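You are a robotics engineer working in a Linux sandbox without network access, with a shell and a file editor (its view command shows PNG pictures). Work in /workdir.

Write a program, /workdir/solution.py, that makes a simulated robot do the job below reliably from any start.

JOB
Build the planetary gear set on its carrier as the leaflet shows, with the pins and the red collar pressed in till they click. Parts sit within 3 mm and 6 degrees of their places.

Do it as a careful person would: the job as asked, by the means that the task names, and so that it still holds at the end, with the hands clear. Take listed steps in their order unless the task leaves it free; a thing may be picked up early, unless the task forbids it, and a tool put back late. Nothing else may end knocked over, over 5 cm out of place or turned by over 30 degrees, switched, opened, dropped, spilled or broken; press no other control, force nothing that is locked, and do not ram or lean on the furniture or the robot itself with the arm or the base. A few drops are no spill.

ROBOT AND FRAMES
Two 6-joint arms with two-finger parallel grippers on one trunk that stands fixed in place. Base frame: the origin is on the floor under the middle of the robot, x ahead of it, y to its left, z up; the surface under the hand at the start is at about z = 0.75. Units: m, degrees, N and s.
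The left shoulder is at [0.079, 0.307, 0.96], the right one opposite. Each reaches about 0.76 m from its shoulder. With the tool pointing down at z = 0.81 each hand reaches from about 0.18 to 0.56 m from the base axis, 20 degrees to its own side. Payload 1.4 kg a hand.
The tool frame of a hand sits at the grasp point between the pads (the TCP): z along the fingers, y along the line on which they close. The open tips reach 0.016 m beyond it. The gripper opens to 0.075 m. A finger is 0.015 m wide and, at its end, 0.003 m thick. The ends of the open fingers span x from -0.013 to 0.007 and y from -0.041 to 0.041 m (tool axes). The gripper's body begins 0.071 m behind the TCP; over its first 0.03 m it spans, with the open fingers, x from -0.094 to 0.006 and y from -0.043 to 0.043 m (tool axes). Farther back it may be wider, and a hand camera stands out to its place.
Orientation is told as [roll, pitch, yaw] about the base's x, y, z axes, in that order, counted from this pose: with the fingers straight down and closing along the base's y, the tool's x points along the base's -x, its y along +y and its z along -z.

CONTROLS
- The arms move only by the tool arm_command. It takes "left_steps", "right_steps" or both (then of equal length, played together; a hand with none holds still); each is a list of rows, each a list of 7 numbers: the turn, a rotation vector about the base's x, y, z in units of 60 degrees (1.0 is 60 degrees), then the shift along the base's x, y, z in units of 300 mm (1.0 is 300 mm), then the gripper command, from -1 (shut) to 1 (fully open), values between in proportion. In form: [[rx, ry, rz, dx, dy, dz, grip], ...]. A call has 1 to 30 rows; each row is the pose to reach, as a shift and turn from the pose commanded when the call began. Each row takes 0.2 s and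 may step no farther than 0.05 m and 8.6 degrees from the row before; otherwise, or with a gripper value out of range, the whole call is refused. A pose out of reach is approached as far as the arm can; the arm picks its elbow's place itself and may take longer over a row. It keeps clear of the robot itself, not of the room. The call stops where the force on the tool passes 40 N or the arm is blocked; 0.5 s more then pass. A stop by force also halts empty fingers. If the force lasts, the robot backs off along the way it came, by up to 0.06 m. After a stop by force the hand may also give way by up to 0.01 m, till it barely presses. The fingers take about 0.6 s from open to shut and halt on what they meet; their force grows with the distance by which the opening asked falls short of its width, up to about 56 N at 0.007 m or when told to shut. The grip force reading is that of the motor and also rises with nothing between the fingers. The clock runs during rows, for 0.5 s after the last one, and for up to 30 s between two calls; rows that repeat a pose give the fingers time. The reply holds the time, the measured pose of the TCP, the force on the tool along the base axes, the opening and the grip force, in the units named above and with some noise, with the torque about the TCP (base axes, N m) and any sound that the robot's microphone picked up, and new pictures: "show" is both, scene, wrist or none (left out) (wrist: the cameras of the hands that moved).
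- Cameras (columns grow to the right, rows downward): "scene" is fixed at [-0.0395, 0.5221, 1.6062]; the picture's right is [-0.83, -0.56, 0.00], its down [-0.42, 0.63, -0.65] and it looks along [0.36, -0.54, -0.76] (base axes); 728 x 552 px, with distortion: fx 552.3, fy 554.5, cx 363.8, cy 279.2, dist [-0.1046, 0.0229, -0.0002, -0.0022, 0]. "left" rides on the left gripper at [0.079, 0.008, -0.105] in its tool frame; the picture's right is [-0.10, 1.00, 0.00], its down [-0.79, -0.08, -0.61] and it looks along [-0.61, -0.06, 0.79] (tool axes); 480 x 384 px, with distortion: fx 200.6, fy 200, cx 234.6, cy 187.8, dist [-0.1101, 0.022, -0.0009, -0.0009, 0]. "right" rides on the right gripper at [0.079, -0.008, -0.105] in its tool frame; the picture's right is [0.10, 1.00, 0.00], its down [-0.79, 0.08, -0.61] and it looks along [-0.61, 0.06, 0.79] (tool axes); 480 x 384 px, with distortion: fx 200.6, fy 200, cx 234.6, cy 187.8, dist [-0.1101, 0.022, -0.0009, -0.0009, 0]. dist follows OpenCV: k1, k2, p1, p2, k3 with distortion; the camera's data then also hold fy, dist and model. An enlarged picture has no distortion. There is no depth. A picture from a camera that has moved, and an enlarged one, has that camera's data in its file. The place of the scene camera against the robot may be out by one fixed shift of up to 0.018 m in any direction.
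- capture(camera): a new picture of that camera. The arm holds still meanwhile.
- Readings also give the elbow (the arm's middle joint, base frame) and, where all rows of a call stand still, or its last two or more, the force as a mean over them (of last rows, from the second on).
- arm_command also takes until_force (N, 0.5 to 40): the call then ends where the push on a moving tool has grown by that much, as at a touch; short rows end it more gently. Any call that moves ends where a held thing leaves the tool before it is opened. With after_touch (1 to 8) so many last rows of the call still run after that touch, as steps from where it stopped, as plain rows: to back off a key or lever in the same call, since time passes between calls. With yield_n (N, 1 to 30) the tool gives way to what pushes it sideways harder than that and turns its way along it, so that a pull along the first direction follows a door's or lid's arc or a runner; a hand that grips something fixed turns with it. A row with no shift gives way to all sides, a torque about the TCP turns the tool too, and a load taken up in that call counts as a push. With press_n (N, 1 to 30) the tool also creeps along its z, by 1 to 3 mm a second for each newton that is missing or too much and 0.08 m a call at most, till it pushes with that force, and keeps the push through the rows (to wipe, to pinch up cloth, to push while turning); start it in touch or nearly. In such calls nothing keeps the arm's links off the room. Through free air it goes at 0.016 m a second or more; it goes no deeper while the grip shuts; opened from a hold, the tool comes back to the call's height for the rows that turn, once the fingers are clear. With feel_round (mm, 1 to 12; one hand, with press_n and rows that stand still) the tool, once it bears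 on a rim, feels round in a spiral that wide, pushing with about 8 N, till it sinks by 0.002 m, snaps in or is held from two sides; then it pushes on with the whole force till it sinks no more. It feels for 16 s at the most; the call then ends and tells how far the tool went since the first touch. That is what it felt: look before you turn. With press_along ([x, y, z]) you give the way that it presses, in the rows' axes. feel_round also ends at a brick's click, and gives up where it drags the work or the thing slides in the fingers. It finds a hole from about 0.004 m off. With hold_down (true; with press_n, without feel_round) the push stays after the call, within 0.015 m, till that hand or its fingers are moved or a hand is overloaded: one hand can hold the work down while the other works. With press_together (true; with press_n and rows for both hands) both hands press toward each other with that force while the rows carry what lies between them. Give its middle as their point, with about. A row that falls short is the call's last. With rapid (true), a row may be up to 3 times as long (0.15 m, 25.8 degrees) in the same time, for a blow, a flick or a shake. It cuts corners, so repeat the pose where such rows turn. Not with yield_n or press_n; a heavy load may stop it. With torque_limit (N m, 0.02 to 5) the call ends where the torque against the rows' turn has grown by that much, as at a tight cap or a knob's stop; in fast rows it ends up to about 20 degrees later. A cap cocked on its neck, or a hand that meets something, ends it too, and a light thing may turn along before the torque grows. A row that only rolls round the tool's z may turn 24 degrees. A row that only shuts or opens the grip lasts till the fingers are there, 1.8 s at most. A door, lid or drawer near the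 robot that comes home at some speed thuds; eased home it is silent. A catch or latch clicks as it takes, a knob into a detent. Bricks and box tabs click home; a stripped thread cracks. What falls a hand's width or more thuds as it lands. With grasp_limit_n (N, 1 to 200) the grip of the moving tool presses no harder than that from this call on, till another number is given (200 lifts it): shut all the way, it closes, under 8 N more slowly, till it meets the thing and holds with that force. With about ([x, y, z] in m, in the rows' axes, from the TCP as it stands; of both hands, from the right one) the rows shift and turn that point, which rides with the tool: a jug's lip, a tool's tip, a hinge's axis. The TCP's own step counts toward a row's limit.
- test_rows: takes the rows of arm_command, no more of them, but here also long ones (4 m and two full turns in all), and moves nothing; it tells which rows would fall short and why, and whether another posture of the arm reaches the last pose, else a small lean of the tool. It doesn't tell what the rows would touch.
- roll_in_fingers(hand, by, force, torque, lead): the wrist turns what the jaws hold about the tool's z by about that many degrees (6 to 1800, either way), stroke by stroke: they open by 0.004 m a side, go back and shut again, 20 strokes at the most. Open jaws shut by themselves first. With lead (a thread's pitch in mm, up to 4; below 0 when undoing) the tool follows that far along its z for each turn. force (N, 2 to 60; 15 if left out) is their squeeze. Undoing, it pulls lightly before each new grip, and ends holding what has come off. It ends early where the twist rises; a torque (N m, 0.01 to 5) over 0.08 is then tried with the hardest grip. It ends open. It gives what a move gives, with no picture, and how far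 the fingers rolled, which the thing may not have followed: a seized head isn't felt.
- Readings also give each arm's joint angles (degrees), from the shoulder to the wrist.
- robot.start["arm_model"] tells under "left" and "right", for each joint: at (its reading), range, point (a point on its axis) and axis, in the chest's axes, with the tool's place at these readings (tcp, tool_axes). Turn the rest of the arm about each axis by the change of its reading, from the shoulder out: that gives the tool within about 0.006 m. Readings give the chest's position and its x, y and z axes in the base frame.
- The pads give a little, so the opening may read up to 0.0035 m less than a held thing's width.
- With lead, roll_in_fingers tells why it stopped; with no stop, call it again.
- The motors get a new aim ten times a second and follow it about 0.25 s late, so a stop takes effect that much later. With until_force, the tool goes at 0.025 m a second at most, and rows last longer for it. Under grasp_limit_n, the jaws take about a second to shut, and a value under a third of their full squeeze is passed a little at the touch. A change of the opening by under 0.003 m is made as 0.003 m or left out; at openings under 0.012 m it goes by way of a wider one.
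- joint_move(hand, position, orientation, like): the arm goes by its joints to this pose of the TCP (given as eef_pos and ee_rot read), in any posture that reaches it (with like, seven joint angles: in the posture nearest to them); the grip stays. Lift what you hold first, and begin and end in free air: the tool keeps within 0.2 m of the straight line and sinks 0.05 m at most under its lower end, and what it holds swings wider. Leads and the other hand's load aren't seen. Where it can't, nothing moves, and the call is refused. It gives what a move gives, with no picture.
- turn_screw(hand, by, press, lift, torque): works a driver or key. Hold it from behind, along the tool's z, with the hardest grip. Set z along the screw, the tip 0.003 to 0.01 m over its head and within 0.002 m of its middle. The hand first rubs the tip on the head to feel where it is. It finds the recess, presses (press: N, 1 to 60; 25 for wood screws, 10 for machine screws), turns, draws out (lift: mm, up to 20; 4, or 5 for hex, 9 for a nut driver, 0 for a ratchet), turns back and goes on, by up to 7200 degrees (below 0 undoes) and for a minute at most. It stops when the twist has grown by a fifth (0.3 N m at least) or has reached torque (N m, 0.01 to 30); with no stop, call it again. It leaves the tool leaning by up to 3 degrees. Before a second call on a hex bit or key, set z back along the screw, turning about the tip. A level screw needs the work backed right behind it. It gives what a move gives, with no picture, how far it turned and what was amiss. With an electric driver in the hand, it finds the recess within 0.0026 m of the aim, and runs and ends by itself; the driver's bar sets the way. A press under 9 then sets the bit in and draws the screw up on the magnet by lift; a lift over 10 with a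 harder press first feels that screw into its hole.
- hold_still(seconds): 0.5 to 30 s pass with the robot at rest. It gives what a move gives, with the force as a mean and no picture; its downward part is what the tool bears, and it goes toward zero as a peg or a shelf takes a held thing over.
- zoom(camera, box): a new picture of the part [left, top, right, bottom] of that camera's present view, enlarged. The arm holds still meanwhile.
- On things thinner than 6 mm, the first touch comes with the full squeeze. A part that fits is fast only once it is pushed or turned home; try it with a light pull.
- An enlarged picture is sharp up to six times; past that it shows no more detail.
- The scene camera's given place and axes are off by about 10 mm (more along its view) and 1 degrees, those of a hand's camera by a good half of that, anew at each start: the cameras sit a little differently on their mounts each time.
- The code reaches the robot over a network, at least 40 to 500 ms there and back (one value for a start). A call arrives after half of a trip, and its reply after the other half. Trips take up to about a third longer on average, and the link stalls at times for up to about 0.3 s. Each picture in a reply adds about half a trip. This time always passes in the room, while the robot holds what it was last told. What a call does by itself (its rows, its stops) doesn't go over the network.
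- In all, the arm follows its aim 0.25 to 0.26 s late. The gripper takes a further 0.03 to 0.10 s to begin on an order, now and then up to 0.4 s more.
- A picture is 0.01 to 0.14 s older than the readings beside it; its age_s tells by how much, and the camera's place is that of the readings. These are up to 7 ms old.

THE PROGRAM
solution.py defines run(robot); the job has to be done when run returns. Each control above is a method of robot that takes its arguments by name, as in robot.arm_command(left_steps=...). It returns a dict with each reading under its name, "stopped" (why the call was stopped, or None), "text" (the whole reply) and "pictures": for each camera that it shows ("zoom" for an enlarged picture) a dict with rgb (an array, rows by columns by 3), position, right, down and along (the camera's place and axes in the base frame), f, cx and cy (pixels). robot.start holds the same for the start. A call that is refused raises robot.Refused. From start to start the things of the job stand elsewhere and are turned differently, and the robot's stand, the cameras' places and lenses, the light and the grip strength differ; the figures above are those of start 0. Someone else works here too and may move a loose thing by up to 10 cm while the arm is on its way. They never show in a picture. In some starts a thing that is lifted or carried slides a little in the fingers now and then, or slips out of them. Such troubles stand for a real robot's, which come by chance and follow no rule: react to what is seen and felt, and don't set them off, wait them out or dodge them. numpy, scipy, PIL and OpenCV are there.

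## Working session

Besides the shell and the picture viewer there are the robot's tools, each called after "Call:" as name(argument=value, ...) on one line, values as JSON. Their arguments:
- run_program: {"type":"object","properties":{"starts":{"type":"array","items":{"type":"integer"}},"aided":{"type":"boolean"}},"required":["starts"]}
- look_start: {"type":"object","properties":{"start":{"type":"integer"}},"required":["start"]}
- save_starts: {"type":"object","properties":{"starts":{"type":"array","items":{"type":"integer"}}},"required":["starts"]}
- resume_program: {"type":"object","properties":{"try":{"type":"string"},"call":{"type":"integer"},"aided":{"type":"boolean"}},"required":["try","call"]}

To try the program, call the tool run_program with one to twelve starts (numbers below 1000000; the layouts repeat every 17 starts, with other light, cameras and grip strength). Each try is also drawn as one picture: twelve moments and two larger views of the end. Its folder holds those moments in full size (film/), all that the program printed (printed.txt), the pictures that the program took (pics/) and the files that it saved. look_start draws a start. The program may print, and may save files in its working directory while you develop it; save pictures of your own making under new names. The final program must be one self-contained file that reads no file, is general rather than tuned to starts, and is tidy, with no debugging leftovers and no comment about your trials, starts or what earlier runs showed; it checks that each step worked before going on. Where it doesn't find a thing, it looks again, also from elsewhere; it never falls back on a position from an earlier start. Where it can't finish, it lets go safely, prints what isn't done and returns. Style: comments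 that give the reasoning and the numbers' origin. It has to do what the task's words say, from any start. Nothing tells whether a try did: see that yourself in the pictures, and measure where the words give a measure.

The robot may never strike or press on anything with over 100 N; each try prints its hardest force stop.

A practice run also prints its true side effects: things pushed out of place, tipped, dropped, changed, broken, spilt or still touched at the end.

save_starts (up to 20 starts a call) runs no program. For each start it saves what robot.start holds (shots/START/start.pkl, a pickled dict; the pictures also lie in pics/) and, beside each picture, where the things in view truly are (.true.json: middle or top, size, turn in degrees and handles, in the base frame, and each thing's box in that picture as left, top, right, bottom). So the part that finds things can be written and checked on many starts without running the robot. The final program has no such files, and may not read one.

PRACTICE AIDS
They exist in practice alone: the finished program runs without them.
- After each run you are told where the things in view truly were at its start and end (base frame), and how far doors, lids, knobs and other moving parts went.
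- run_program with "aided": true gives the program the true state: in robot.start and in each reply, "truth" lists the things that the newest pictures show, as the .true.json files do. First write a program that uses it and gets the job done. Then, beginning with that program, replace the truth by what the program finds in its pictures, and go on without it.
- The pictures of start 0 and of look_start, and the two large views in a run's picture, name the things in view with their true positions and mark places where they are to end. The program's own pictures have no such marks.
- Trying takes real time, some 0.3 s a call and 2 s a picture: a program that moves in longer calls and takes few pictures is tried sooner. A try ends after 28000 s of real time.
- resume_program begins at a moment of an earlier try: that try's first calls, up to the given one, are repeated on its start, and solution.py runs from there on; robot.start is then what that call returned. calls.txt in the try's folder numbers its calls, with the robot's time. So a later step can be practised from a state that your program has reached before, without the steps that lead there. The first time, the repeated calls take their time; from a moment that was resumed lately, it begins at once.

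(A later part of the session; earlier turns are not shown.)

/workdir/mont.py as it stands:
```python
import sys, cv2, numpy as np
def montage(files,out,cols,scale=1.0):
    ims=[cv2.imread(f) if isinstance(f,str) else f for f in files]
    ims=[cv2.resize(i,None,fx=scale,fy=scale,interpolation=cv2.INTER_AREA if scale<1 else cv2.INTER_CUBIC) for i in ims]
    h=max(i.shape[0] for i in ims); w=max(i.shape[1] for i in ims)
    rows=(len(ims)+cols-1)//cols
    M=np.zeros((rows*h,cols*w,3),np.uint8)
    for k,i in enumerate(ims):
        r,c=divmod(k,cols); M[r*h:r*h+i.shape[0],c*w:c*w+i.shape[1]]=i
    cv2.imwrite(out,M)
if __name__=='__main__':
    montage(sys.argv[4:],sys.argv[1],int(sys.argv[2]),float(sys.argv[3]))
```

```bash
cd /workdir && ./lg 032_start3 96 335 'travel|fingers r|fingers l' | head -150
```

```text
  96 found [1, 1, 1, 1, 4, 1, 4] [616.1 12.3 782.0]
  96 [0.3 -0.3 0.1 -1.0 2.6 0.3 4.4 0.5 -1.0 -1.7 4.1 2.2 0.3 -0.7 0.5 -0.4 -0.1 -0.2]
  96 [-0.1 -0.0 -0.3 -1.3 2.0 0.3 -4.4 -0.5 -0.4 7.8 -0.3 -1.3 0.5 0.3 -0.3 -0.2 -0.5 -0.5]
  96 options []
  96 options [20.5 inf 24.7 29.5 21.8 20.8 20.2 inf]
  98 spot pin [9.5 8.7] [-0.1 1.2 0.4 1.1 -0.0 0.4] [479.6 389.3 755.4] pinion pin [471.0 394.0 756.0] yaw 89.0 tilt 90
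  98 socket -0.68 0.01
  98 options []
  98 options [17.8 inf]
 100 PICK left pin [476.6 390.6 766.1 -1.6 16.0 0.0] 0.00
 102 spot pin [10.0] [4.2 -1.8 -4.6 -0.5 0.0 -0.4] [479.4 390.5 756.1] pinion pin [471.0 394.0 756.0] yaw 89.0 tilt 90
 103    sink 36.00 [-0.9 -0.3 2.7 0.3 0.1 0.1] [-0.3 0.0 0.4] 52.10
 104    sink 27 [1.5 0.3 0.5 0.3 0.1 -0.0] [-1.2 0.4 0.4] 52.10
 105    sink 20 [1.6 0.5 0.3 0.4 -0.1 0.1] [1.2 -0.2 1.4] 52.10
 106    sink 15 [0.6 0.3 0.7 0.4 -0.1 0.0] [0.5 0.3 0.6] 52.10
 107    sink 12 [-0.2 -0.1 -1.2 0.3 -0.0 -0.0] [0.3 0.0 1.2] 52.10
 108 spot pin [10.0] [3.8 -1.2 -3.0 -0.5 0.0 -0.6] [483.7 388.7 751.3] pinion pin [471.0 394.0 756.0] yaw 89.0 tilt 90
 109    sink 9 [-3.0 -0.5 -1.0 0.3 0.0 0.1] [0.7 -0.5 0.3] 52.10
 110    sink 6 [-3.0 -0.6 1.1 0.2 0.2 0.1] [-5.4 -0.7 3.7] 52.10
 111    sink 4 [-2.8 -0.4 3.4 0.1 0.8 0.0] [-3.5 0.2 2.4] 52.10
 112    sink 2 [-2.5 -0.6 5.2 0.0 1.0 0.1] [-3.9 -0.7 5.9] 51.80
 112 TROUBLE the fingers could not get down to the pin
 113 options []
 113 options [20.5 inf 24.7 29.5 21.8 20.8 30.1 inf]
 115 spot pin [10.0 9.2] [-0.6 0.4 -0.9 -0.2 0.3 0.5] [595.2 284.3 756.1] pinion pin [588.0 290.0 756.0] yaw 32.0 tilt 90
 115 socket -0.67 0.01
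 115 options []
 115 options [18.6 inf]
 117 PICK left pin [592.3 288.4 765.1 -58.7 25.0 -0.0] 0.00
 119 spot pin [10.0] [2.5 -3.5 -2.9 -0.6 1.0 -1.5] [594.5 284.8 755.1] pinion pin [588.0 290.0 756.0] yaw 32.0 tilt 90
 120    sink 36.00 [-0.4 0.4 1.6 0.2 -0.1 0.3] [-2.5 -0.4 0.4] 52.10
 121    sink 27 [0.8 0.7 3.7 0.3 -0.2 0.4] [-0.3 -0.5 1.1] 52.10
 122    sink 20 [0.9 0.7 0.5 0.3 -0.2 0.4] [0.6 0.9 0.4] 52.10
 123    sink 15 [-0.2 0.5 -0.6 0.3 -0.1 0.3] [1.9 1.1 0.2] 52.10
 124    sink 12 [-0.5 0.5 -0.9 0.3 0.1 0.3] [-1.1 -1.0 0.3] 52.10
 125 spot pin [9.4] [0.3 -0.8 -0.3 -0.0 0.0 -0.3] [597.2 280.9 751.8] pinion pin [588.0 290.0 756.0] yaw 32.0 tilt 90
 126    sink 9 [0.5 0.8 0.0 0.1 -0.4 0.5] [0.7 -0.4 0.1] 52.10
 127    sink 6 [0.3 -0.3 -0.3 0.1 0.0 0.1] [-1.6 -0.2 -0.3] 52.10
 128    sink 4 [-0.4 -0.3 0.8 0.1 -0.0 0.1] [0.7 -0.1 1.0] 52.10
 129    sink 2 [-0.5 -0.2 1.1 0.1 0.1 -0.1] [-0.9 0.7 0.3] 52.10
 130    sink 0 [-0.2 -0.2 2.9 0.1 0.1 -0.1] [-3.1 0.4 1.9] 51.80
 131    sink 0 [-0.3 -0.2 2.8 0.1 0.1 -0.1] [-1.4 0.0 2.8] 51.80
 132    sink -1 [-0.1 -0.2 3.6 0.1 0.1 -0.0] [-4.6 0.1 2.9] 51.80
 133 gripped 34.70 [3.2 -0.3 2.7 0.0 -0.6 -0.1]
 134 lifted 34.70 [1.6 0.5 -0.4] [3.2 -18.1 12.4]
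 134 CARRY 20.12 [559.3 219.0 769.1 60.0 20.0 -0.0]
 137 held 1 1.00 [0.0 0.1 0.9 0.0 0.0 -0.4] 34.70 pinion pin [549.0 225.0 787.0] yaw 60.0 tilt 90
 138    sink 26 [1.1 2.0 2.6 -0.1 -0.1 0.1] [-1.8 0.8 0.7] 34.70
 139    sink 19 [0.0 1.0 1.9 -0.1 -0.0 0.2] [-0.7 0.5 -0.1] 34.70
 140    sink 13 [-0.5 0.1 0.2 -0.2 0.0 0.1] [-0.7 0.1 0.3] 34.70
 141    sink 8 [0.3 -0.5 0.9 -0.1 -0.1 0.2] [0.4 0.2 -0.4] 34.70
 142    sink 4 [0.3 -0.5 -0.1 -0.1 -0.1 0.2] [-1.0 -0.2 -1.2] 34.70
 143    sink 2 [0.5 -0.6 0.2 -0.2 -0.2 0.2] [0.9 0.6 0.2] 34.70
 144    sink 0 [0.8 -0.8 0.1 -0.2 -0.3 0.2] [-0.2 -0.4 0.7] 34.70
 145    sink -2 [-0.8 -0.3 -0.8 -0.1 -0.1 0.2] [0.3 0.4 1.6] 34.70
 146    sink -4 [-0.8 -0.3 1.2 -0.1 -0.1 0.2] [0.3 0.3 2.0] 34.70
 147    sink -6 [-0.8 -0.3 3.1 -0.1 -0.1 0.1] [-0.9 0.3 1.5] 34.70
 148    sink -8 [-0.6 -0.3 4.9 -0.1 -0.1 0.0] [-1.1 0.4 3.2] 34.70
 148 touched -3.10
 151 options []
 151 options [12.6 226.6 25.5 29.5 22.6 20.8 30.9 inf]
 153 spot pin [9.5 8.7] [-3.9 -3.8 -0.7 0.6 1.2 1.5] [560.0 220.0 756.1] pinion pin [549.0 222.0 756.0] yaw -117.0 tilt 90
 153 socket 0.71 0.28
 153 options []
 153 options [10.0 241.9]
 155 PICK left pin [538.1 225.4 764.3 -28.4 46.0 -0.0] 0.00
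 157 spot pin [8.7] [0.3 0.2 -0.8 -0.2 -0.4 0.2] [555.9 215.8 755.9] pinion pin [549.0 222.0 756.0] yaw -117.0 tilt 90
 158    sink 36.00 [-0.3 -2.2 -2.1 0.2 0.3 -0.4] [0.9 -0.3 -0.2] 27.90
 159    sink 27 [1.2 -1.0 4.2 0.1 -0.2 -0.3] [-0.9 -0.9 0.3] 27.90
 160    sink 20 [0.6 0.3 1.3 0.1 -0.1 -0.1] [-0.4 -0.8 -0.3] 27.90
 161    sink 15 [0.1 0.1 0.5 0.1 -0.2 -0.2] [-0.8 0.3 0.0] 27.90
 162    sink 12 [-0.9 0.2 0.3 0.1 -0.0 -0.2] [1.0 -0.1 0.6] 27.90
 163 spot pin [8.3] [0.2 -0.3 -0.9 -0.1 -0.1 -0.1] [556.1 215.9 755.0] pinion pin [549.0 222.0 756.0] yaw -117.0 tilt 90
 164    sink 9 [-1.1 0.5 -0.3 0.1 0.1 -0.0] [-0.2 -1.2 -0.3] 27.90
 165    sink 6 [-1.7 0.4 -1.8 0.1 0.4 -0.1] [-0.2 0.7 -0.2] 27.90
 166    sink 4 [0.1 0.3 0.2 0.1 0.2 -0.1] [-0.6 0.4 -0.2] 27.90
 167    sink 2 [0.3 0.5 0.8 0.2 0.1 -0.1] [-0.9 0.2 0.8] 27.90
 168    sink 0 [-0.1 0.4 0.5 0.1 0.3 -0.1] [-2.2 0.0 2.3] 27.90
 169 gripped 10.50 [2.3 0.5 1.9 0.1 -0.4 0.1]
 170 lifted 10.50 [-0.4 -0.4 -0.1] [-17.5 -0.1 33.6]
 170 CARRY 10.10 [560.0 230.0 786.5 90.0 -42.9 0.1]
 173 held 1 0.91 [0.5 0.1 -0.4 -0.1 -1.5 -0.0] 10.50 pinion pin [552.0 224.0 799.0] yaw 82.0 tilt 2
 174    sink 26 [0.1 -1.3 1.7 0.1 -0.3 -0.2] [1.4 0.6 -0.1] 10.50
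 175    sink 19 [-0.4 -1.2 2.1 0.1 0.0 -0.2] [-1.0 -0.1 0.2] 10.50
 176    sink 13 [-0.3 -1.0 0.3 0.1 0.0 -0.2] [-0.2 0.3 0.6] 10.50
 177    sink 8 [-0.1 -0.3 -0.2 0.0 0.2 -0.2] [-1.8 -0.2 0.2] 10.50
 178    sink 4 [1.1 -0.2 0.0 0.1 0.1 -0.2] [-0.9 -0.1 0.0] 10.50
 179    sink 2 [0.1 0.1 -0.9 0.1 0.1 -0.2] [0.9 0.1 -0.5] 10.50
 180    sink 0 [0.1 0.1 0.9 0.1 0.1 -0.1] [-2.0 -1.1 -0.9] 10.50
 181    sink -2 [1.0 0.2 2.4 0.1 -0.1 -0.2] [-1.9 -0.3 1.3] 10.50
 182    sink -4 [1.2 -0.1 4.3 -0.1 -0.1 -0.1] [0.0 -0.3 1.3] 10.50
 183    sink -6 [1.4 -1.1 6.0 -0.9 -0.4 0.1] [0.4 0.9 1.8] 10.50
 184    sink -8 [1.3 -1.3 7.6 -1.2 -0.5 0.1] [-0.7 0.0 3.4] 10.50
 184 touched -0.39
 187 options [1.1 93.7]
 189 spot pin [8.9 8.1] [0.3 -1.6 -0.1 0.8 0.5 -0.0] [560.0 220.0 768.0] pinion pin [554.0 224.0 768.0] yaw 82.0 tilt 0
 189 socket 0.89 0.14
 189 options [-0.9 93.2]
 191 PICK left pin [554.4 219.8 782.8 -17.0 29.3 0.6] 0.00
 193 spot pin [8.7] [0.8 -0.5 -0.8 -0.7 -1.0 -0.2] [560.4 218.1 767.9] pinion pin [554.0 224.0 768.0] yaw 82.0 tilt 0
 194    sink 36.00 [-1.1 1.0 -3.0 0.4 0.6 0.2] [1.5 -0.6 0.7] 27.60
 195    sink 27 [1.0 -0.3 4.2 -0.0 -0.3 0.1] [0.7 -0.5 -0.3] 27.60
 196    sink 20 [1.7 -0.3 3.9 -0.1 -0.7 0.2] [0.1 -0.4 1.5] 27.60
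 197    sink 15 [-1.4 -0.8 -0.2 -0.2 -0.3 -0.3] [-1.2 0.0 1.3] 27.60
 198    sink 12 [-2.2 -0.9 -1.6 -0.2 0.2 -0.4] [-1.5 0.1 0.1] 27.60
 199 spot pin [8.3] [0.4 -0.8 -0.5 -0.1 -0.2 -0.0] [560.9 217.9 767.1] pinion pin [554.0 224.0 768.0] yaw 82.0 tilt 0
 200    sink 9 [-0.9 -0.4 -1.2 -0.2 0.4 -0.4] [-2.1 0.2 -0.6] 27.60
 201    sink 6 [2.9 -0.5 1.8 -0.2 -0.6 -0.3] [0.2 -0.1 0.8] 27.60
 202    sink 4 [1.5 0.2 -0.2 -0.1 -0.1 0.1] [-0.4 -0.2 0.2] 27.60
 203    sink 2 [0.4 0.2 -0.1 -0.1 -0.2 0.0] [0.6 0.8 1.0] 27.60
 204    sink 0 [-1.0 0.5 0.3 -0.1 -0.1 0.1] [0.4 0.9 0.2] 27.60
 205 gripped 10.90 [-0.9 0.4 -0.3 -0.1 -0.3 0.1]
 206 lifted 10.90 [-0.2 0.0 -0.1] [10.0 0.0 31.8]
 206 CARRY 0.75 [574.2 15.6 806.5 -23.0 30.3 -0.0]
 208 held 1 1.00 [0.1 0.1 -0.1 -0.1 -0.8 0.0] 10.90 pinion pin [579.0 21.0 825.0] yaw 76.0 tilt 0
 208 INSERT pin [-35.0 0.0 -8.0]
 209 held 1 1.00 [0.0 -0.0 0.1 -0.2 -0.5 0.0] 10.90 pinion pin [579.0 21.0 825.0] yaw 76.0 tilt 0
 209 carrier 0.98 248 [-0.6 0.6 -1.4 -0.0 0.3 -0.1]
 210    sink 26 [1.6 1.2 1.9 -0.0 -0.4 0.2] [-2.3 0.7 0.1] 10.90
 211    sink 23 [1.2 0.6 2.6 -0.0 -0.4 0.1] [0.5 0.4 0.4] 10.90
 212    sink 20 [-0.3 0.1 -0.2 0.0 -0.3 -0.0] [-0.2 -0.6 -0.1] 10.90
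 213 held 1 0.97 [-0.0 0.0 -0.1 0.3 0.4 -0.0] 10.90 pinion pin [576.0 20.0 811.0] yaw 76.0 tilt 2
 213 carrier 0.96 229 [-0.8 -0.1 -1.1 0.0 0.2 -0.1]
 214    sink 17 [-2.0 0.9 -4.0 0.3 0.5 -0.2] [1.0 0.1 -0.6] 10.90
 215    sink 15 [1.0 -0.5 1.1 0.1 0.0 -0.2] [-5.4 3.8 -0.4] 10.90
 216    sink 13 [1.2 -0.9 1.9 -0.1 -0.1 -0.3] [0.9 -0.5 -0.1] 10.90
 217 held 1 0.97 [-0.1 -0.1 -0.1 0.0 0.3 0.0] 10.90 pinion pin [577.0 19.0 806.0] yaw 76.0 tilt 2
 217 carrier 0.91 223 [-0.9 -0.5 -1.2 -0.1 0.3 -0.2]
 218    sink 11 [0.2 0.2 -3.7 0.2 0.1 0.0] [2.7 -0.8 0.5] 10.90
 219    sink 9 [0.1 0.4 -1.8 0.1 -0.1 0.0] [2.1 -0.6 0.4] 10.90
 220    sink 7 [0.1 0.4 0.2 0.1 -0.1 0.0] [2.0 -1.2 -0.4] 10.90
 221    sink 5 [-0.0 0.4 2.1 0.1 -0.2 0.0] [-0.1 0.4 0.0] 10.90
 222    sink 3 [-0.1 0.1 4.0 0.1 -0.2 0.0] [0.8 -0.6 1.0] 10.90
 223    sink 1 [-0.1 0.2 5.5 0.1 -0.3 0.0] [1.2 -0.8 2.9] 10.90
 223 reached 6.46 entry 8
 224 push 8 [-1.2 0.4 4.4 0.3 0.1 -0.0] [-0.4 0.2 10.9] False
 225 TEXT heard: snap
 225 push 12 [-2.6 0.6 -2.7 0.3 0.6 0.1] [-0.1 0.9 11.5] True
 227 held 1 1.00 [0.1 0.2 0.1 0.3 -0.2 -0.0] 10.90 pinion pin [575.0 20.0 792.0] yaw 76.0 tilt 1
 227 carrier 0.88 199 [-1.1 -0.3 -2.3 -0.0 0.3 -0.1]
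 227 miss [-0.5 0.4 0.5] [0.4 -0.4 0.1] pinion pin [575.0 20.0 792.0] yaw 76.0 tilt 1
 230 options []
 230 options [24.7 29.5 21.8 20.8 30.1 inf]
 234 spot pin [9.7 9.1] [-1.3 1.2 -0.1 1.3 -1.4 1.1] [545.3 -131.7 755.2] pinion pin [540.0 -123.0 756.0] yaw -137.0 tilt 90
 234 socket -0.67 0.42
 234 options []
 234 options [22.0 9.1]
 236 PICK right pin [528.8 -143.8 764.1 42.3 46.0 -0.0] 0.00
 238 spot pin [7.6] [0.0 0.2 -0.1 -0.7 0.8 -0.1] [543.8 -130.2 755.6] pinion pin [540.0 -123.0 756.0] yaw -137.0 tilt 90
 239    sink 36.00 [-3.2 0.7 -4.0 0.1 0.3 -0.1] [-1.0 0.6 0.9] 28.50
```

```bash
cd /workdir && sed -n '1,27p;91,255p' src/m3_vision.py
```

```text
# -------------------------------------------------------------------- vision
#
# A thing is known by its edges. Each row of an edge table holds a point, the edge's direction
# there, the way from its inner to its outer side, and the mix of red, green and blue in which the
# inner side is the brighter one (all zero where that depends on the background).

LIGHT = np.array([1, 1, 1]) / 3
WARM = np.array([0.7, 0.3, -1.0])           # brass and yellow against steel
RED = np.array([1.0, -0.8, -0.2])
EITHER = np.zeros(3)


def project(lens, seen):
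    """Pixels of points given in the camera's axes."""
    depth = np.maximum(seen[..., 2], 1.0)
    x, y = seen[..., 0] / depth, seen[..., 1] / depth
    if lens.get('dist') is not None:
        k1, k2, p1, p2, k3 = lens['dist']
        r = np.minimum(x * x + y * y, 4)    # the polynomial means nothing outside the picture
        gain = 1 + r * (k1 + r * (k2 + r * k3))
        x, y = (x * gain + 2 * p1 * x * y + p2 * (r + 2 * x * x),
                y * gain + p1 * (r + 2 * y * y) + 2 * p2 * x * y)
    return np.stack([lens['f'] * x + lens['cx'], lens.get('fy', lens['f']) * y + lens['cy']], -1)


                      for out in heading(bearing + np.array([-half, half]))])


def bore(radius, top, chamfer, count, eye, centre=(0, 0)):
    """The dark mouth of a bore: the foot of its chamfer where that shows, else the rim."""
    foot = arc(radius, top - chamfer, count, -LIGHT, centre)
    shows = ((Z - foot[:, 6:9]) * (eye - foot[:, :3])).sum(1) > 0
    return np.where(shows[:, None], foot, arc(radius + chamfer, top, count, -LIGHT, centre))


def silhouette(profile, count, eye, colour):
    """Outline of a turned, convex body; profile lists its (radius, z) corners from the bottom up.
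    A corner is on the outline where one face beside it is turned to the eye and the other not."""
    faces = unit(np.diff([(0, profile[0][1]), *profile, (0, profile[-1][1])], axis=0))
    parts = []
    for k, (radius, z) in enumerate(profile):
        rim = arc(radius, z, count, colour)
        below, above = (rim[:, 6:9] * dz - Z * dr for dr, dz in faces[k:k + 2])
        ray = eye - rim[:, :3]
        rim[:, 6:9] = unit(below + above)
        parts.append(rim[(below * ray).sum(1) * (above * ray).sum(1) < 0])
        if k and profile[k - 1][0] == radius:
            low = profile[k - 1][1]
            parts.append(flanks(radius, low, z, int((z - low) / 2), eye, colour))
    return np.vstack(parts)


def behind_cylinder(points, eye, radius, low, high):
    """Which points a cylinder round the z axis hides from the eye."""
    ray = eye - points
    ends = np.sort((np.array([low, high]) - points[..., 2:]) / (ray[..., 2:] + 1e-9)).clip(0, 1)
    nearest = -(points * ray)[..., :2].sum(-1) / (norm(ray[..., :2]) ** 2 + 1e-9)
    nearest = nearest.clip(ends[..., 0], ends[..., 1])[..., None]
    return (ends[..., 1] > ends[..., 0]) & (norm((points + nearest * ray)[..., :2]) < radius)


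def trace(view, edges, pose, reach):
    """Looks across each edge for the nearest clear step in the picture.
    Gives the pixels found, the edges' normals there and the steps' strength from 0 to 1."""
    pixel = view.pixels(apply(pose, edges[:, :3]))
    along = unit(view.pixels(apply(pose, edges[:, :3] + 0.1 * edges[:, 3:6])) - pixel)
    outward = view.pixels(apply(pose, edges[:, :3] + 0.1 * edges[:, 6:9])) - pixel
    normal = along[:, ::-1] * [1, -1]
    normal *= np.where((normal * outward).sum(1) < 0, -1, 1)[:, None]
    offsets = np.arange(-reach - 1, reach + 1.01, 0.5)
    across = pixel[:, None] + offsets[:, None] * normal[:, None]
    profile = sum(view.sample(across + k * along[:, None]) for k in (-1, 0, 1)) / 3
    steps, offsets = profile[:, :-2] - profile[:, 2:], offsets[1:-1]
    step = np.where(edges[:, 9:].any(1)[:, None], (steps * edges[:, None, 9:]).sum(2),
                    norm(steps) / np.sqrt(3))
    peak = (step[:, 1:-1] >= step[:, :-2]) & (step[:, 1:-1] > step[:, 2:])
    merit = peak * np.sqrt(step[:, 1:-1].clip(0)) * np.exp(-(offsets[1:-1] / reach) ** 2 / 1.3)
    best, row = merit.argmax(1) + 1, np.arange(len(edges))
    a, b, c = step[row, best - 1], step[row, best], step[row, best + 1]
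    offset = offsets[best] + 0.25 * (a - c) / np.minimum(a - 2 * b + c, -1e-6)
    # Steps under 2 grey levels a pixel are grain; from 10 on they count in full.
    strength = np.where(merit.max(1) > 0, ((b - 2) / 8).clip(0, 1), 0)
    return pixel + offset[:, None] * normal, normal, strength


class Fit:
    """A pose found in a picture. support is the share of the visible edges that agree with it."""

    def __init__(self, view, pose, edges, agree):
        self.view, self.pose, self.edges, self.agree = view, pose, edges, agree
        self.seen = view.to_camera @ pose   # which a later calibration leaves unchanged
        self.support = agree.sum() / max(len(agree), 12)


def belief_of(shifts, turns, frame=np.eye(4)):
    """Weights of a pose that may be off by these mm and degrees along and about a frame's axes."""
    doubt = np.r_[np.ones(3) * shifts, np.ones(3) * turns * DEG]
    axes = np.kron(np.eye(2), frame[:3, :3]) / doubt
    return axes @ axes.T


def refine(view, outline, pose, belief, prior=None, reaches=(6, 4, 3, 2, 2)):
    """Moves a pose until the edges that outline(pose) gives lie on the picture's, while belief
    draws it to the prior pose. Blur and glare shift all edges of one colour in or out by some
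    tenths of a millimetre, so that swell is fitted too."""
    prior, swell = pose if prior is None else prior, np.zeros(3)
    belief = block_diag(belief, np.eye(3) / 0.25 ** 2)
    detail = view.lens['f'] / norm(place_of(pose) - view.eye)          # pixels to a millimetre
    for reach in np.rint(np.array(reaches) * max(1, detail / 3)):
        plain = outline(pose)
        if len(plain) < 6:
            return Fit(view, pose, plain, np.zeros(len(plain)))
        kind = np.eye(3)[np.rint(plain[:, 9:].sum(1)).astype(int)]
        edges = plain.copy()
        for step in range(3):
            edges[:, :3] = plain[:, :3] + (kind @ swell)[:, None] * plain[:, 6:9]
            if step == 0:
                found, normal, strength = trace(view, edges, pose, reach)
            points = apply(pose, edges[:, :3])
            pixel = view.pixels(points)
            miss = ((found - pixel) * normal).sum(1)
            slope = np.stack([((view.pixels(points + 0.01 * e) - pixel) * normal).sum(1) / 0.01
                              for e in (X, Y, Z)], 1)
            outward = (slope @ pose[:3, :3] * edges[:, 6:9]).sum(1)
            slope = np.c_[slope, np.cross(points - place_of(pose), slope), kind * outward[:, None]]
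            # Neighbouring points err alike, so each counts as good to one pixel only.
            weighted = slope.T * strength / (1 + (miss / (0.3 * reach)) ** 2)
            pull = weighted @ miss + belief @ np.r_[change(pose, prior), -swell]
            update = np.linalg.solve(weighted @ slope + belief, pull)
            pose, swell = moved(pose, update[:6]), swell + update[6:]
        agree = strength * (abs(miss) < max(1, 0.35 * detail))
    return Fit(view, pose, edges, agree)


def search(view, outline, poses, reach, level=False, count=1):
    """Slides the edges of each pose up to reach across the picture, in a level plane or in one
    that faces the camera. Gives the best places as (score from 0 to 1, pose)."""
    tables = [outline(pose) for pose in poses]
    if min(map(len, tables)) < 6:
        return []
    middle = apply(poses[0], tables[0][:, :3]).mean(0)
    normal = Z if level else unit(view.eye - middle)
    first = X if level else unit(np.cross(view.pose[:3, 1], normal))
    axes = np.array([first, np.cross(normal, first)])
    cell = max(0.4, reach / 190)

    def flatten(points):
        ray = points - view.eye
        onto = view.eye + ray * ((middle - view.eye) @ normal / (ray @ normal))[:, None]
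        return (onto - middle) @ axes.T / cell

    half = int(max(abs(flatten(apply(T, E[:, :3]))).max() for T, E in zip(poses, tables))) + 2
    span = int(reach / cell)
    ticks = np.arange(-span - half, span + half + 1) * cell
    pixels = view.pixels(middle + np.stack(np.meshgrid(ticks, ticks), -1) @ axes)
    patch = cv2.GaussianBlur(view.sample(pixels), (0, 0), 1.3)
    seen = view.inside(pixels)[..., None]
    fields, scores = {}, []
    for pose, edges in zip(poses, tables):
        spot = flatten(apply(pose, edges[:, :3]))
        across = unit(flatten(apply(pose, edges[:, :3] + 0.1 * edges[:, 3:6])) - spot)[:, ::-1]
        across *= [1, -1]
        outward = flatten(apply(pose, edges[:, :3] + 0.1 * edges[:, 6:9])) - spot
        across *= -np.sign((across * outward).sum(1))[:, None]
        score = 0
        for colour in np.unique(edges[:, 9:], axis=0):
            signed, rows = colour.any(), (edges[:, 9:] == colour).all(1)
            if tuple(colour) not in fields:
                grey = patch @ (colour if signed else LIGHT).astype(np.float32)
                slope = np.dstack([cv2.Sobel(grey, -1, 1, 0), cv2.Sobel(grey, -1, 0, 1)])
                slope *= seen / (norm(slope)[..., None] + 16)   # strong and faint edges count alike
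                fields[tuple(colour)] = slope if signed else doubled(slope)
            kernel = np.zeros((2 * half + 1, 2 * half + 1, 2), np.float32)
            column, row = (spot[rows].round().astype(int) + half).T
            np.add.at(kernel, (row, column), across[rows] if signed else doubled(across[rows]))
            score = score + cv2.matchTemplate(fields[tuple(colour)], kernel, cv2.TM_CCORR)
        scores.append(score / len(edges))
    best, which, found = np.max(scores, 0), np.argmax(scores, 0), []
    for _ in range(count):
        row, column = np.unravel_index(best.argmax(), best.shape)
        offset = (np.array([column, row]) - span) * cell @ axes
        found.append((best[row, column], shift(offset) @ poses[which[row, column]]))
        cv2.circle(best, (int(column), int(row)), int(min(reach / 4, 12) / cell), -1.0, -1)
    return found


def doubled(v):
    """Vectors at twice their angle, which makes opposite slopes the same."""
    x, y = v[..., 0], v[..., 1]
    return np.stack([x * x - y * y, 2 * x * y], -1) / (norm(v)[..., None] + 1e-6)
```

```bash
cd /workdir && ./lg 032_start3 270 340 'travel|fingers r|fingers l|options' | head -110
```

```text
 270 spot pin [8.9 8.1] [3.0 1.4 0.6 0.3 -0.1 -0.0] [580.0 -100.0 768.0] pinion pin [579.0 -92.0 768.0] yaw 138.0 tilt 0
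 270 socket 0.92 0.17
 272 PICK right pin [575.6 -101.8 782.7 22.4 40.2 0.2] 0.00
 274 spot pin [7.5] [-0.5 -0.0 -1.5 0.1 -0.3 -0.1] [583.0 -98.7 768.6] pinion pin [579.0 -92.0 768.0] yaw 138.0 tilt 0
 275    sink 36.00 [-1.9 1.7 -1.4 -0.3 0.3 0.5] [0.4 0.6 -1.0] 28.20
 276    sink 27 [1.4 1.9 5.8 0.3 -0.6 -0.0] [0.0 0.1 0.3] 28.20
 277    sink 20 [-0.5 0.4 0.2 0.0 -0.1 -0.1] [-1.4 -0.7 0.7] 28.20
 278    sink 15 [-0.9 -0.2 -0.9 -0.1 0.2 -0.1] [-1.2 0.0 0.7] 28.20
 279    sink 12 [0.5 -0.3 0.9 0.0 -0.1 -0.1] [-0.1 0.3 -0.1] 28.20
 280 spot pin [6.5] [1.5 0.5 -0.6 -0.2 0.0 -0.0] [582.4 -98.8 767.1] pinion pin [579.0 -92.0 768.0] yaw 138.0 tilt 0
 281    sink 9 [-1.7 -1.4 -1.7 0.0 0.3 -0.2] [-2.6 -0.5 0.2] 28.20
 282    sink 6 [-1.1 -1.0 0.4 0.0 0.2 -0.1] [-1.7 -0.3 0.1] 28.20
 283    sink 4 [0.3 -0.6 -1.6 -0.0 0.4 -0.1] [-1.8 0.1 0.2] 28.20
 284    sink 2 [0.8 -0.4 0.8 0.0 0.2 -0.2] [-0.4 -0.3 -0.1] 28.20
 285    sink 0 [1.7 -0.1 1.6 0.1 0.1 -0.2] [-0.8 -0.7 -0.3] 28.20
 286    sink 0 [2.5 0.3 0.7 0.2 -0.1 -0.1] [0.3 -0.5 0.8] 28.20
 287    sink -1 [0.7 -0.4 -0.5 0.2 -0.0 -0.1] [0.0 -0.1 -0.3] 28.20
 288 gripped 10.90 [1.1 -0.2 -1.4 0.2 -0.2 -0.1]
 289 lifted 10.90 [-0.1 0.3 -0.4] [14.5 -0.1 28.0]
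 289 CARRY 1.51 [608.7 -23.5 804.7 6.8 40.3 0.1]
 291 held 1 0.84 [-0.1 -0.5 1.3 -0.3 -5.0 -0.3] 10.50 pinion pin [613.0 -18.0 827.0] yaw 123.0 tilt 1
 291 INSERT pin [0.0 -35.0 -8.0]
 292 held 1 0.85 [-0.0 -0.0 0.0 0.3 -1.5 0.2] 10.50 pinion pin [613.0 -18.0 827.0] yaw 123.0 tilt 1
 292 carrier 0.84 285 [-0.2 -0.7 -1.8 -0.1 0.3 -0.2]
 293    sink 26 [2.2 3.9 12.7 0.5 -1.9 0.3] [0.9 -0.6 0.5] 10.50
 294    sink 23 [-7.2 -2.2 -12.0 -0.5 1.5 0.1] [1.3 0.0 -0.3] 10.50
 295    sink 20 [-0.5 0.9 7.8 0.5 -0.4 -0.0] [-1.4 -0.4 -0.4] 10.50
 296 held 1 0.72 [0.0 -0.0 -0.1 0.2 0.2 0.0] 10.50 pinion pin [614.0 -13.0 820.0] yaw 123.0 tilt 7
 296 carrier 0.89 275 [-2.8 -1.4 -2.8 -0.2 0.3 -0.1]
 297    sink 17 [1.1 0.5 -7.9 0.1 0.6 0.0] [2.2 0.4 -0.8] 10.50
 298    sink 15 [0.3 -0.8 -4.0 -0.3 0.8 -0.0] [0.8 0.8 -0.8] 10.50
 299    sink 13 [1.5 -1.1 2.4 0.1 -0.4 -0.1] [-3.7 -3.0 -0.4] 10.50
 300 held 1 0.71 [-0.0 0.1 -0.3 -0.2 1.5 -0.0] 10.50 pinion pin [611.0 -18.0 806.0] yaw 123.0 tilt 6
 300 carrier 0.83 258 [-0.2 0.7 -2.0 -0.2 0.3 0.0]
 301    sink 11 [1.4 -3.7 -1.8 0.0 -0.1 -0.5] [0.5 -0.6 -0.6] 10.50
 302    sink 9 [1.7 -0.9 2.1 0.1 -0.4 -0.4] [-0.8 -1.5 -0.2] 10.50
 303    sink 7 [1.5 -0.5 3.0 0.1 -0.4 -0.2] [0.6 1.3 0.0] 10.50
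 304    sink 5 [0.4 -0.6 2.5 0.0 -0.2 -0.1] [1.4 0.3 1.3] 10.50
 305    sink 3 [0.3 -0.4 4.0 -0.0 -0.4 -0.2] [-0.9 -1.4 1.6] 10.50
 306    sink 1 [0.1 -0.7 5.5 -0.0 -0.5 -0.2] [0.2 0.4 3.0] 10.50
 306 reached 6.46 entry 8
 307 push 8 [-1.3 -0.9 2.0 -0.9 -0.2 -0.3] [1.5 1.5 9.4] False
 308 push 12 [-2.5 -1.0 0.1 -0.9 0.1 -0.1] [-1.9 -1.7 13.6] False
 309 STOPPED  4 (right hand): the arm was blocked
 309 push 16 [0.1 -0.7 3.4 -1.1 -0.4 -0.4] [3.4 1.1 2.3] False
 311 held 1 None None 10.50 pinion pin [612.0 -14.0 795.0] yaw 123.0 tilt 5
 311 carrier 0.79 235 [-1.7 1.3 -3.0 -0.0 0.6 0.7]
 311 miss [0.1 0.0 3.6] [-0.7 -0.6 -0.7] pinion pin [612.0 -14.0 795.0] yaw 123.0 tilt 5
 312 CARRY 2.78 [611.5 -24.2 804.3 21.9 35.6 0.7]
 315 held 1 0.69 [0.4 -0.3 -1.1 -3.8 8.1 -0.0] 10.50 pinion pin [641.0 -4.0 836.0] yaw 138.0 tilt 2
 315 CARRY 1.41 [609.6 -29.9 804.4 52.1 44.5 1.2]
 318 held 1 0.80 [-0.3 0.6 0.0 0.7 -0.2 0.0] 10.50 pinion pin [613.0 -19.0 821.0] yaw 169.0 tilt 4
 318 INSERT pin [0.0 -35.0 -8.0]
 319 held 1 0.65 [0.1 0.0 0.3 2.7 -1.9 -0.2] 10.50 pinion pin [613.0 -19.0 821.0] yaw 169.0 tilt 4
 319 carrier 0.23 273 [-0.2 -0.6 0.6 -0.3 0.2 -1.0]
 320    sink 26 [3.6 -3.4 5.5 0.6 -0.5 -0.2] [-1.4 -1.3 -0.5] 10.50
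 321    sink 23 [0.5 -2.4 2.1 0.1 -0.1 0.0] [-1.3 0.2 -0.2] 10.50
 322    sink 20 [0.4 -0.5 2.6 0.2 -0.2 0.2] [0.4 0.8 0.1] 10.50
 323 held 1 0.85 [0.0 0.0 0.2 1.2 -1.0 0.0] 10.50 pinion pin [611.0 -16.0 817.0] yaw 169.0 tilt 0
 323 carrier 0.22 240 [0.4 1.5 -1.3 -0.3 0.3 0.3]
 324    sink 17 [-2.2 -0.2 -1.7 0.1 -0.1 0.1] [-2.7 -1.0 -0.7] 10.50
 325    sink 15 [0.5 0.8 -0.6 0.1 -0.2 0.0] [-2.1 -0.5 -0.6] 10.50
 326    sink 13 [0.0 0.7 -0.3 0.1 -0.2 0.1] [0.1 0.3 0.9] 10.50
 327 held 1 0.88 [0.0 -0.0 0.1 0.7 -0.7 0.0] 10.50 pinion pin [611.0 -14.0 807.0] yaw 169.0 tilt 2
 327 carrier 0.21 215 [0.6 1.2 -0.7 -0.2 0.1 -1.3]
 328    sink 11 [-0.8 -0.5 0.6 0.0 -0.1 -0.0] [-2.2 -1.6 -0.5] 10.50
 329    sink 9 [0.4 0.2 2.1 0.1 -0.2 -0.0] [1.8 -0.4 0.3] 10.50
 330    sink 7 [-0.1 0.2 0.6 -0.0 -0.1 -0.0] [-0.5 -0.6 0.6] 10.50
 331    sink 5 [0.5 0.5 1.1 0.1 -0.3 -0.0] [0.2 -0.7 0.2] 10.50
 332    sink 3 [1.3 0.9 2.9 0.3 -0.7 0.1] [0.8 -0.9 1.0] 10.50
 333    sink 1 [2.0 1.3 4.8 0.4 -0.9 0.1] [-0.9 -0.6 1.9] 10.50
 334    sink -1 [2.6 1.7 6.4 0.5 -1.0 0.1] [-3.2 -0.9 1.9] 10.50
 334 reached 5.38 entry 8
 335 push 8 [1.7 0.3 2.6 -0.2 -0.3 -0.0] [-5.4 -2.7 12.0] False
 336 push 12 [0.6 -0.2 1.5 -0.4 0.3 -0.1] [-4.0 -2.1 15.0] False
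 337 STOPPED  4 (right hand): the arm was blocked
 337 push 16 [4.6 4.1 5.9 0.8 -0.8 0.3] [3.6 1.8 0.2] False
 339 held 1 0.94 [0.0 -0.0 0.2 0.8 -0.4 0.1] 10.50 pinion pin [615.0 -12.0 800.0] yaw 169.0 tilt 2
 339 carrier 0.24 202 [-0.9 -2.3 -0.3 0.3 -0.0 1.6]
 339 miss [4.1 1.2 4.9] [1.0 -1.5 -0.0] pinion pin [615.0 -12.0 800.0] yaw 169.0 tilt 2
 340 CARRY 1.83 [610.1 -24.8 804.6 22.1 37.4 0.8]
 270    sink 2 [-1.3 0.2 -2.2 0.1 0.1 -0.0] [0.0 0.2 0.5] 27.40
 271    sink 0 [-1.1 -0.2 -1.2 0.1 0.2 -0.1] [-1.3 0.0 0.6] 27.40
 272 gripped 10.80 [-0.6 -0.6 -0.8 -0.1 0.2 -0.1]
 273 lifted 10.80 [0.5 0.4 -0.6] [8.1 0.1 31.8]
 273 CARRY 0.42 [551.5 71.0 806.3 -7.6 24.9 -0.1]
 275 held 1 1.00 [0.0 0.2 0.7 0.1 -0.7 0.0] 10.80 pinion pin [548.0 71.0 824.0] yaw -43.0 tilt 0
 275 INSERT pin [35.0 0.0 -8.0]
 276 held 1 0.97 [-0.1 -0.2 0.1 -0.2 -0.7 -0.0] 10.80 pinion pin [548.0 71.0 824.0] yaw -43.0 tilt 0
 276 carrier 0.97 258 [0.2 0.7 -1.3 -0.0 0.1 0.2]
 277    sink 26 [0.9 0.1 2.8 -0.0 -0.7 -0.3] [-2.0 0.4 0.0] 10.80
 278    sink 23 [0.6 0.1 2.0 0.1 -0.2 0.0] [-1.1 0.5 -0.6] 10.80
 279    sink 20 [0.5 -0.1 1.3 0.0 -0.2 0.1] [0.0 -1.0 0.4] 10.80
 280 held 1 1.00 [0.0 0.2 0.1 0.1 -0.6 -0.0] 10.80 pinion pin [547.0 70.0 812.0] yaw -43.0 tilt 2
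 280 carrier 0.96 262 [0.1 0.6 -1.3 -0.1 0.1 0.2]
 281    sink 17 [-1.3 -0.1 -1.6 0.2 0.0 -0.0] [-1.7 1.1 -0.4] 10.80
 282    sink 15 [-0.3 -0.6 -0.9 0.2 0.0 -0.1] [-1.0 1.2 -0.6] 10.80
 283    sink 13 [-0.2 -0.7 0.3 0.2 0.1 -0.1] [-1.7 -0.8 0.3] 10.80
 284 held 1 0.92 [-0.1 -0.5 -0.0 -0.6 0.5 0.0] 10.80 pinion pin [547.0 69.0 804.0] yaw -43.0 tilt 2
 284 carrier 0.96 267 [0.2 0.3 -1.0 -0.0 0.2 0.1]
 285    sink 11 [0.8 0.2 1.1 -0.2 0.2 0.2] [0.6 -0.6 0.3] 10.80
 286    sink 9 [0.6 0.4 0.4 -0.2 0.2 0.2] [-0.7 -0.3 0.6] 10.80
 287    sink 7 [-0.1 0.5 1.4 -0.1 0.4 0.2] [-0.7 0.4 -0.1] 10.80
 288    sink 5 [-0.4 0.4 2.7 -0.2 0.3 0.2] [-0.9 -0.3 1.4] 10.80
 289    sink 3 [-0.3 0.7 4.0 -0.2 0.3 0.3] [-1.8 0.5 2.1] 10.80
 290    sink 1 [-0.0 0.5 5.3 -0.2 0.3 0.3] [-2.0 0.5 3.9] 10.80
 290 reached 6.32 entry 8
 291 push 8 [-1.3 0.5 2.5 -0.1 0.8 0.1] [-6.1 3.2 12.6] False
 292 TEXT heard: snap
 292 push 12 [-2.0 0.2 -1.0 0.1 1.0 -0.0] [-1.0 -0.1 14.1] True
```

```bash
cd /workdir && sed -i 's#runs/$1\*/log.txt#runs/$1/log.txt#' lg && sed -n '305,311p' runs/032_start3/calls.txt | cut -c1-400; cat off.py; grep -h -m3 -A3 'blocked' runs/032_start3/printed.txt | head
```

```text
305 633.7 s arm_command
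306 635.3 s arm_command
307 636.9 s arm_command
308 638.4 s arm_command
309 640.5 s arm_command
310 642.1 s arm_command
311 642.4 s zoom
# offline helpers
import pickle,glob,json,re,cv2,numpy as np
from lib import *
from mont import montage
np.set_printoptions(precision=2,suppress=True,linewidth=170)
class Fake:
    Refused=KeyError
    def __init__(s,start): s.start=start
def mkview(hands,d):
    h=hands[d[0]];h.q=d[1];h.gap=d[2];v=View(d[3],h,d[4] if len(d)>4 else None)
    if v.target is None:
        r=v.pose[:3,:3]@[(240-d[3]['cx'])/d[3]['f'],(192-d[3]['cy'])/d[3]['f'],1];v.target=v.eye+r*(760-v.eye[2])/r[2]
    return v
def load(f):
    D=pickle.load(open(f,'rb'));b=Bench();H={s:Worker(Fake(D['start']),s,b) for s in('left','right')}
    for s in H:
        if s in D: H[s].errors=np.r_[D[s]['errors'],0,0,0][:18]
    return D,b,H
NAMES={'pinion pin':PIN,'planet pinion':PINION,'centre gear':SUN,'ring gear':RING,'lock collar':COLLAR,'needle thrust bearing':BEARING,'star plate':STAR}
def truth(s):
    seen={}
    for f in sorted(glob.glob(f'/workdir/shots/{s%17}/**/*.true.json',recursive=True)):
        for t in json.load(open(f))['things']:
            if t['name'] in NAMES: seen[(t['name'],tuple(t['centre']))]=(NAMES[t['name']],np.array(t['centre'])*1000,t)
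    L=list(seen.values());sp=[t for t in L if t[0] is STAR][0][1]
    return L,np.array([sp[0]+155,sp[1]-36,782])
def draw(v,E=None,T=None,s=2,im=None,agree=None,col=(0,255,0)):
    if im is None: im=cv2.resize(v.lens['rgb'][...,::-1],None,fx=s,fy=s,interpolation=cv2.INTER_CUBIC)
    if E is not None:
      for i,u in enumerate((v.pixels(apply(T,E[:,:3]))+.5)*s-.5):
        if abs(u).max()<1e4: cv2.circle(im,(int(u[0]*16),int(u[1]*16)),18,col if agree is None or agree[i]>.3 else (0,0,255),-1,cv2.LINE_AA,4)
    return im
def drawfit(f,s=2,im=None): return draw(f.view,f.edges,f.pose,s,im,f.agree)
def fitdims(make,p0,free,items,its=4,doubt=(20,20,20,.2,.2,.2)):
    """items: [view,pose]; make(p)->edges(eye)"""
    p=np.array(p0,float)
    for it in range(its):
        H=1e-3*np.eye(len(free));g=0;fits=[]
        for item in items:
            v,T=item[:2];db=item[2] if len(item)>2 else doubt
            def ol(T,p=None):
                E=make(P if p is None else p)(apply(inv(T),v.eye));return E[~v.behind_fingers(apply(T,E[:,:3]))]
            P=p;f=refine(v,ol,T,db,prior=item[3] if len(item)>3 else None);item[1]=T=f.pose;fits.append(f);E=f.edges
            if len(E)<10: continue
            found,n,w=trace(v,E,T,3);X_=apply(T,E[:,:3]);u=v.pixels(X_);r=((found-u)*n).sum(1)
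            Jt=np.stack([((v.pixels(X_+.01*e)-u)*n).sum(1)/.01 for e in np.eye(3)],1);J=np.c_[Jt,np.cross(X_-place_of(T),Jt)];Jp=[]
            for k in free:
                E2=ol(T,p+1e-3*np.eye(len(p))[k]);j=norm(E[:,None,:3]-E2[None,:,:3]).argmin(1);d=((v.pixels(apply(T,E2[j,:3]))-u)*n).sum(1)/1e-3;Jp.append(np.where(abs(d)<100,d,0))
            Jp=np.array(Jp).T;W=w/(1+(r/1.5)**2);B=np.diag(1/np.array(db)**2)
            Jp=Jp-J@np.linalg.solve((J.T*W)@J+B,(J.T*W)@Jp);H=H+(Jp.T*W)@Jp;g=g+(Jp.T*W)@r
        p[free]+=np.linalg.solve(H,g)
    return p,np.sqrt(np.diag(np.linalg.inv(H))),fits
def cropfit(f,size=330,rad=None):
    u=f.view.pixels(apply(f.pose,f.edges[:,:3])) if len(f.edges) else np.array([[0,0],[480,384.]]);c=(u.max(0)+u.min(0))/2;w=(u.max(0)-u.min(0)).max()*.75+8;s=size/(2*w)
    im=cv2.warpAffine(f.view.lens['rgb'][...,::-1].copy(),np.array([[s,0,-(c[0]-w)*s],[0,s,-(c[1]-w)*s]]),(size,size),flags=cv2.INTER_CUBIC)
    if len(f.edges):
      for a,q in zip(f.agree,(u-c+w)*s): cv2.circle(im,(int(q[0]*16),int(q[1]*16)),16,(0,255,0) if a>.3 else (0,0,255),-1,cv2.LINE_AA,4)
    return im
def drawmap(b,s=.8):
    im=np.dstack([(b.clutter*255/290)*(b.clutter>22),b.bare*90+(b.clutter==TRAY)*60,((b.clutter>0)&(b.clutter<=22))*200]).astype(np.uint8)
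    im[b.clutter>22]+=np.array([0,0,60],np.uint8)
    for p in b.parts:
        for r in p.rims(): im[b.footprint(r)]={PIN:(255,255,255),PINION:(0,255,255),SUN:(255,255,0),RING:(255,0,255)}.get(p.shape,(160,160,160))
    return cv2.resize(im[100:500,80:700][::-1,::-1],None,fx=s,fy=s,interpolation=cv2.INTER_AREA)
import lib,dbg
def ld(run,n):
    d=sorted(glob.glob(f'/workdir/runs/{run}*'))[0];S=pickle.load(open((sorted(glob.glob(d+'/ck_*.pkl'))+glob.glob('/workdir/runs/017_'+d.split('_')[-1]+'/ck_*'))[0],'rb'));job=Job(Fake(S['start']));dbg.restore(job,S,vars(lib))
    side,q,gap,lens,target,S=pickle.load(open(d+'/d/%04d.pkl'%n,'rb'));dbg.restore(job,S,vars(lib));h=job.hands[side=='right'];h.q=q;h.gap=gap
    return job,h,View(lens,h,target)
def nearest(job,p,shape=None): return min([x for x in job.bench.parts if shape in(None,x.shape)],key=lambda x:norm(x.middle-p))
def crop(v,p,r,size,*fits):
    c=v.pixels(p);w=r*v.lens['f']/apply(v.to_camera,p)[2];s=size/(2*w)
    im=cv2.warpAffine(v.lens['rgb'][...,::-1].copy(),np.array([[s,0,-(c[0]-w)*s],[0,s,-(c[1]-w)*s]]),(size,size),flags=cv2.INTER_CUBIC)
    for f in fits:
      if f is not None and len(f.edges):
        for a,q in zip(f.agree,(v.pixels(apply(f.pose,f.edges[:,:3]))-c+w)*s): cv2.circle(im,(int(q[0]*16),int(q[1]*16)),18,(0,255,0) if a>.3 else (0,0,255),-1,cv2.LINE_AA,4)
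    return im
def label(im,t): cv2.putText(im,t,(3,14),0,.5,(0,255,255));return im
```

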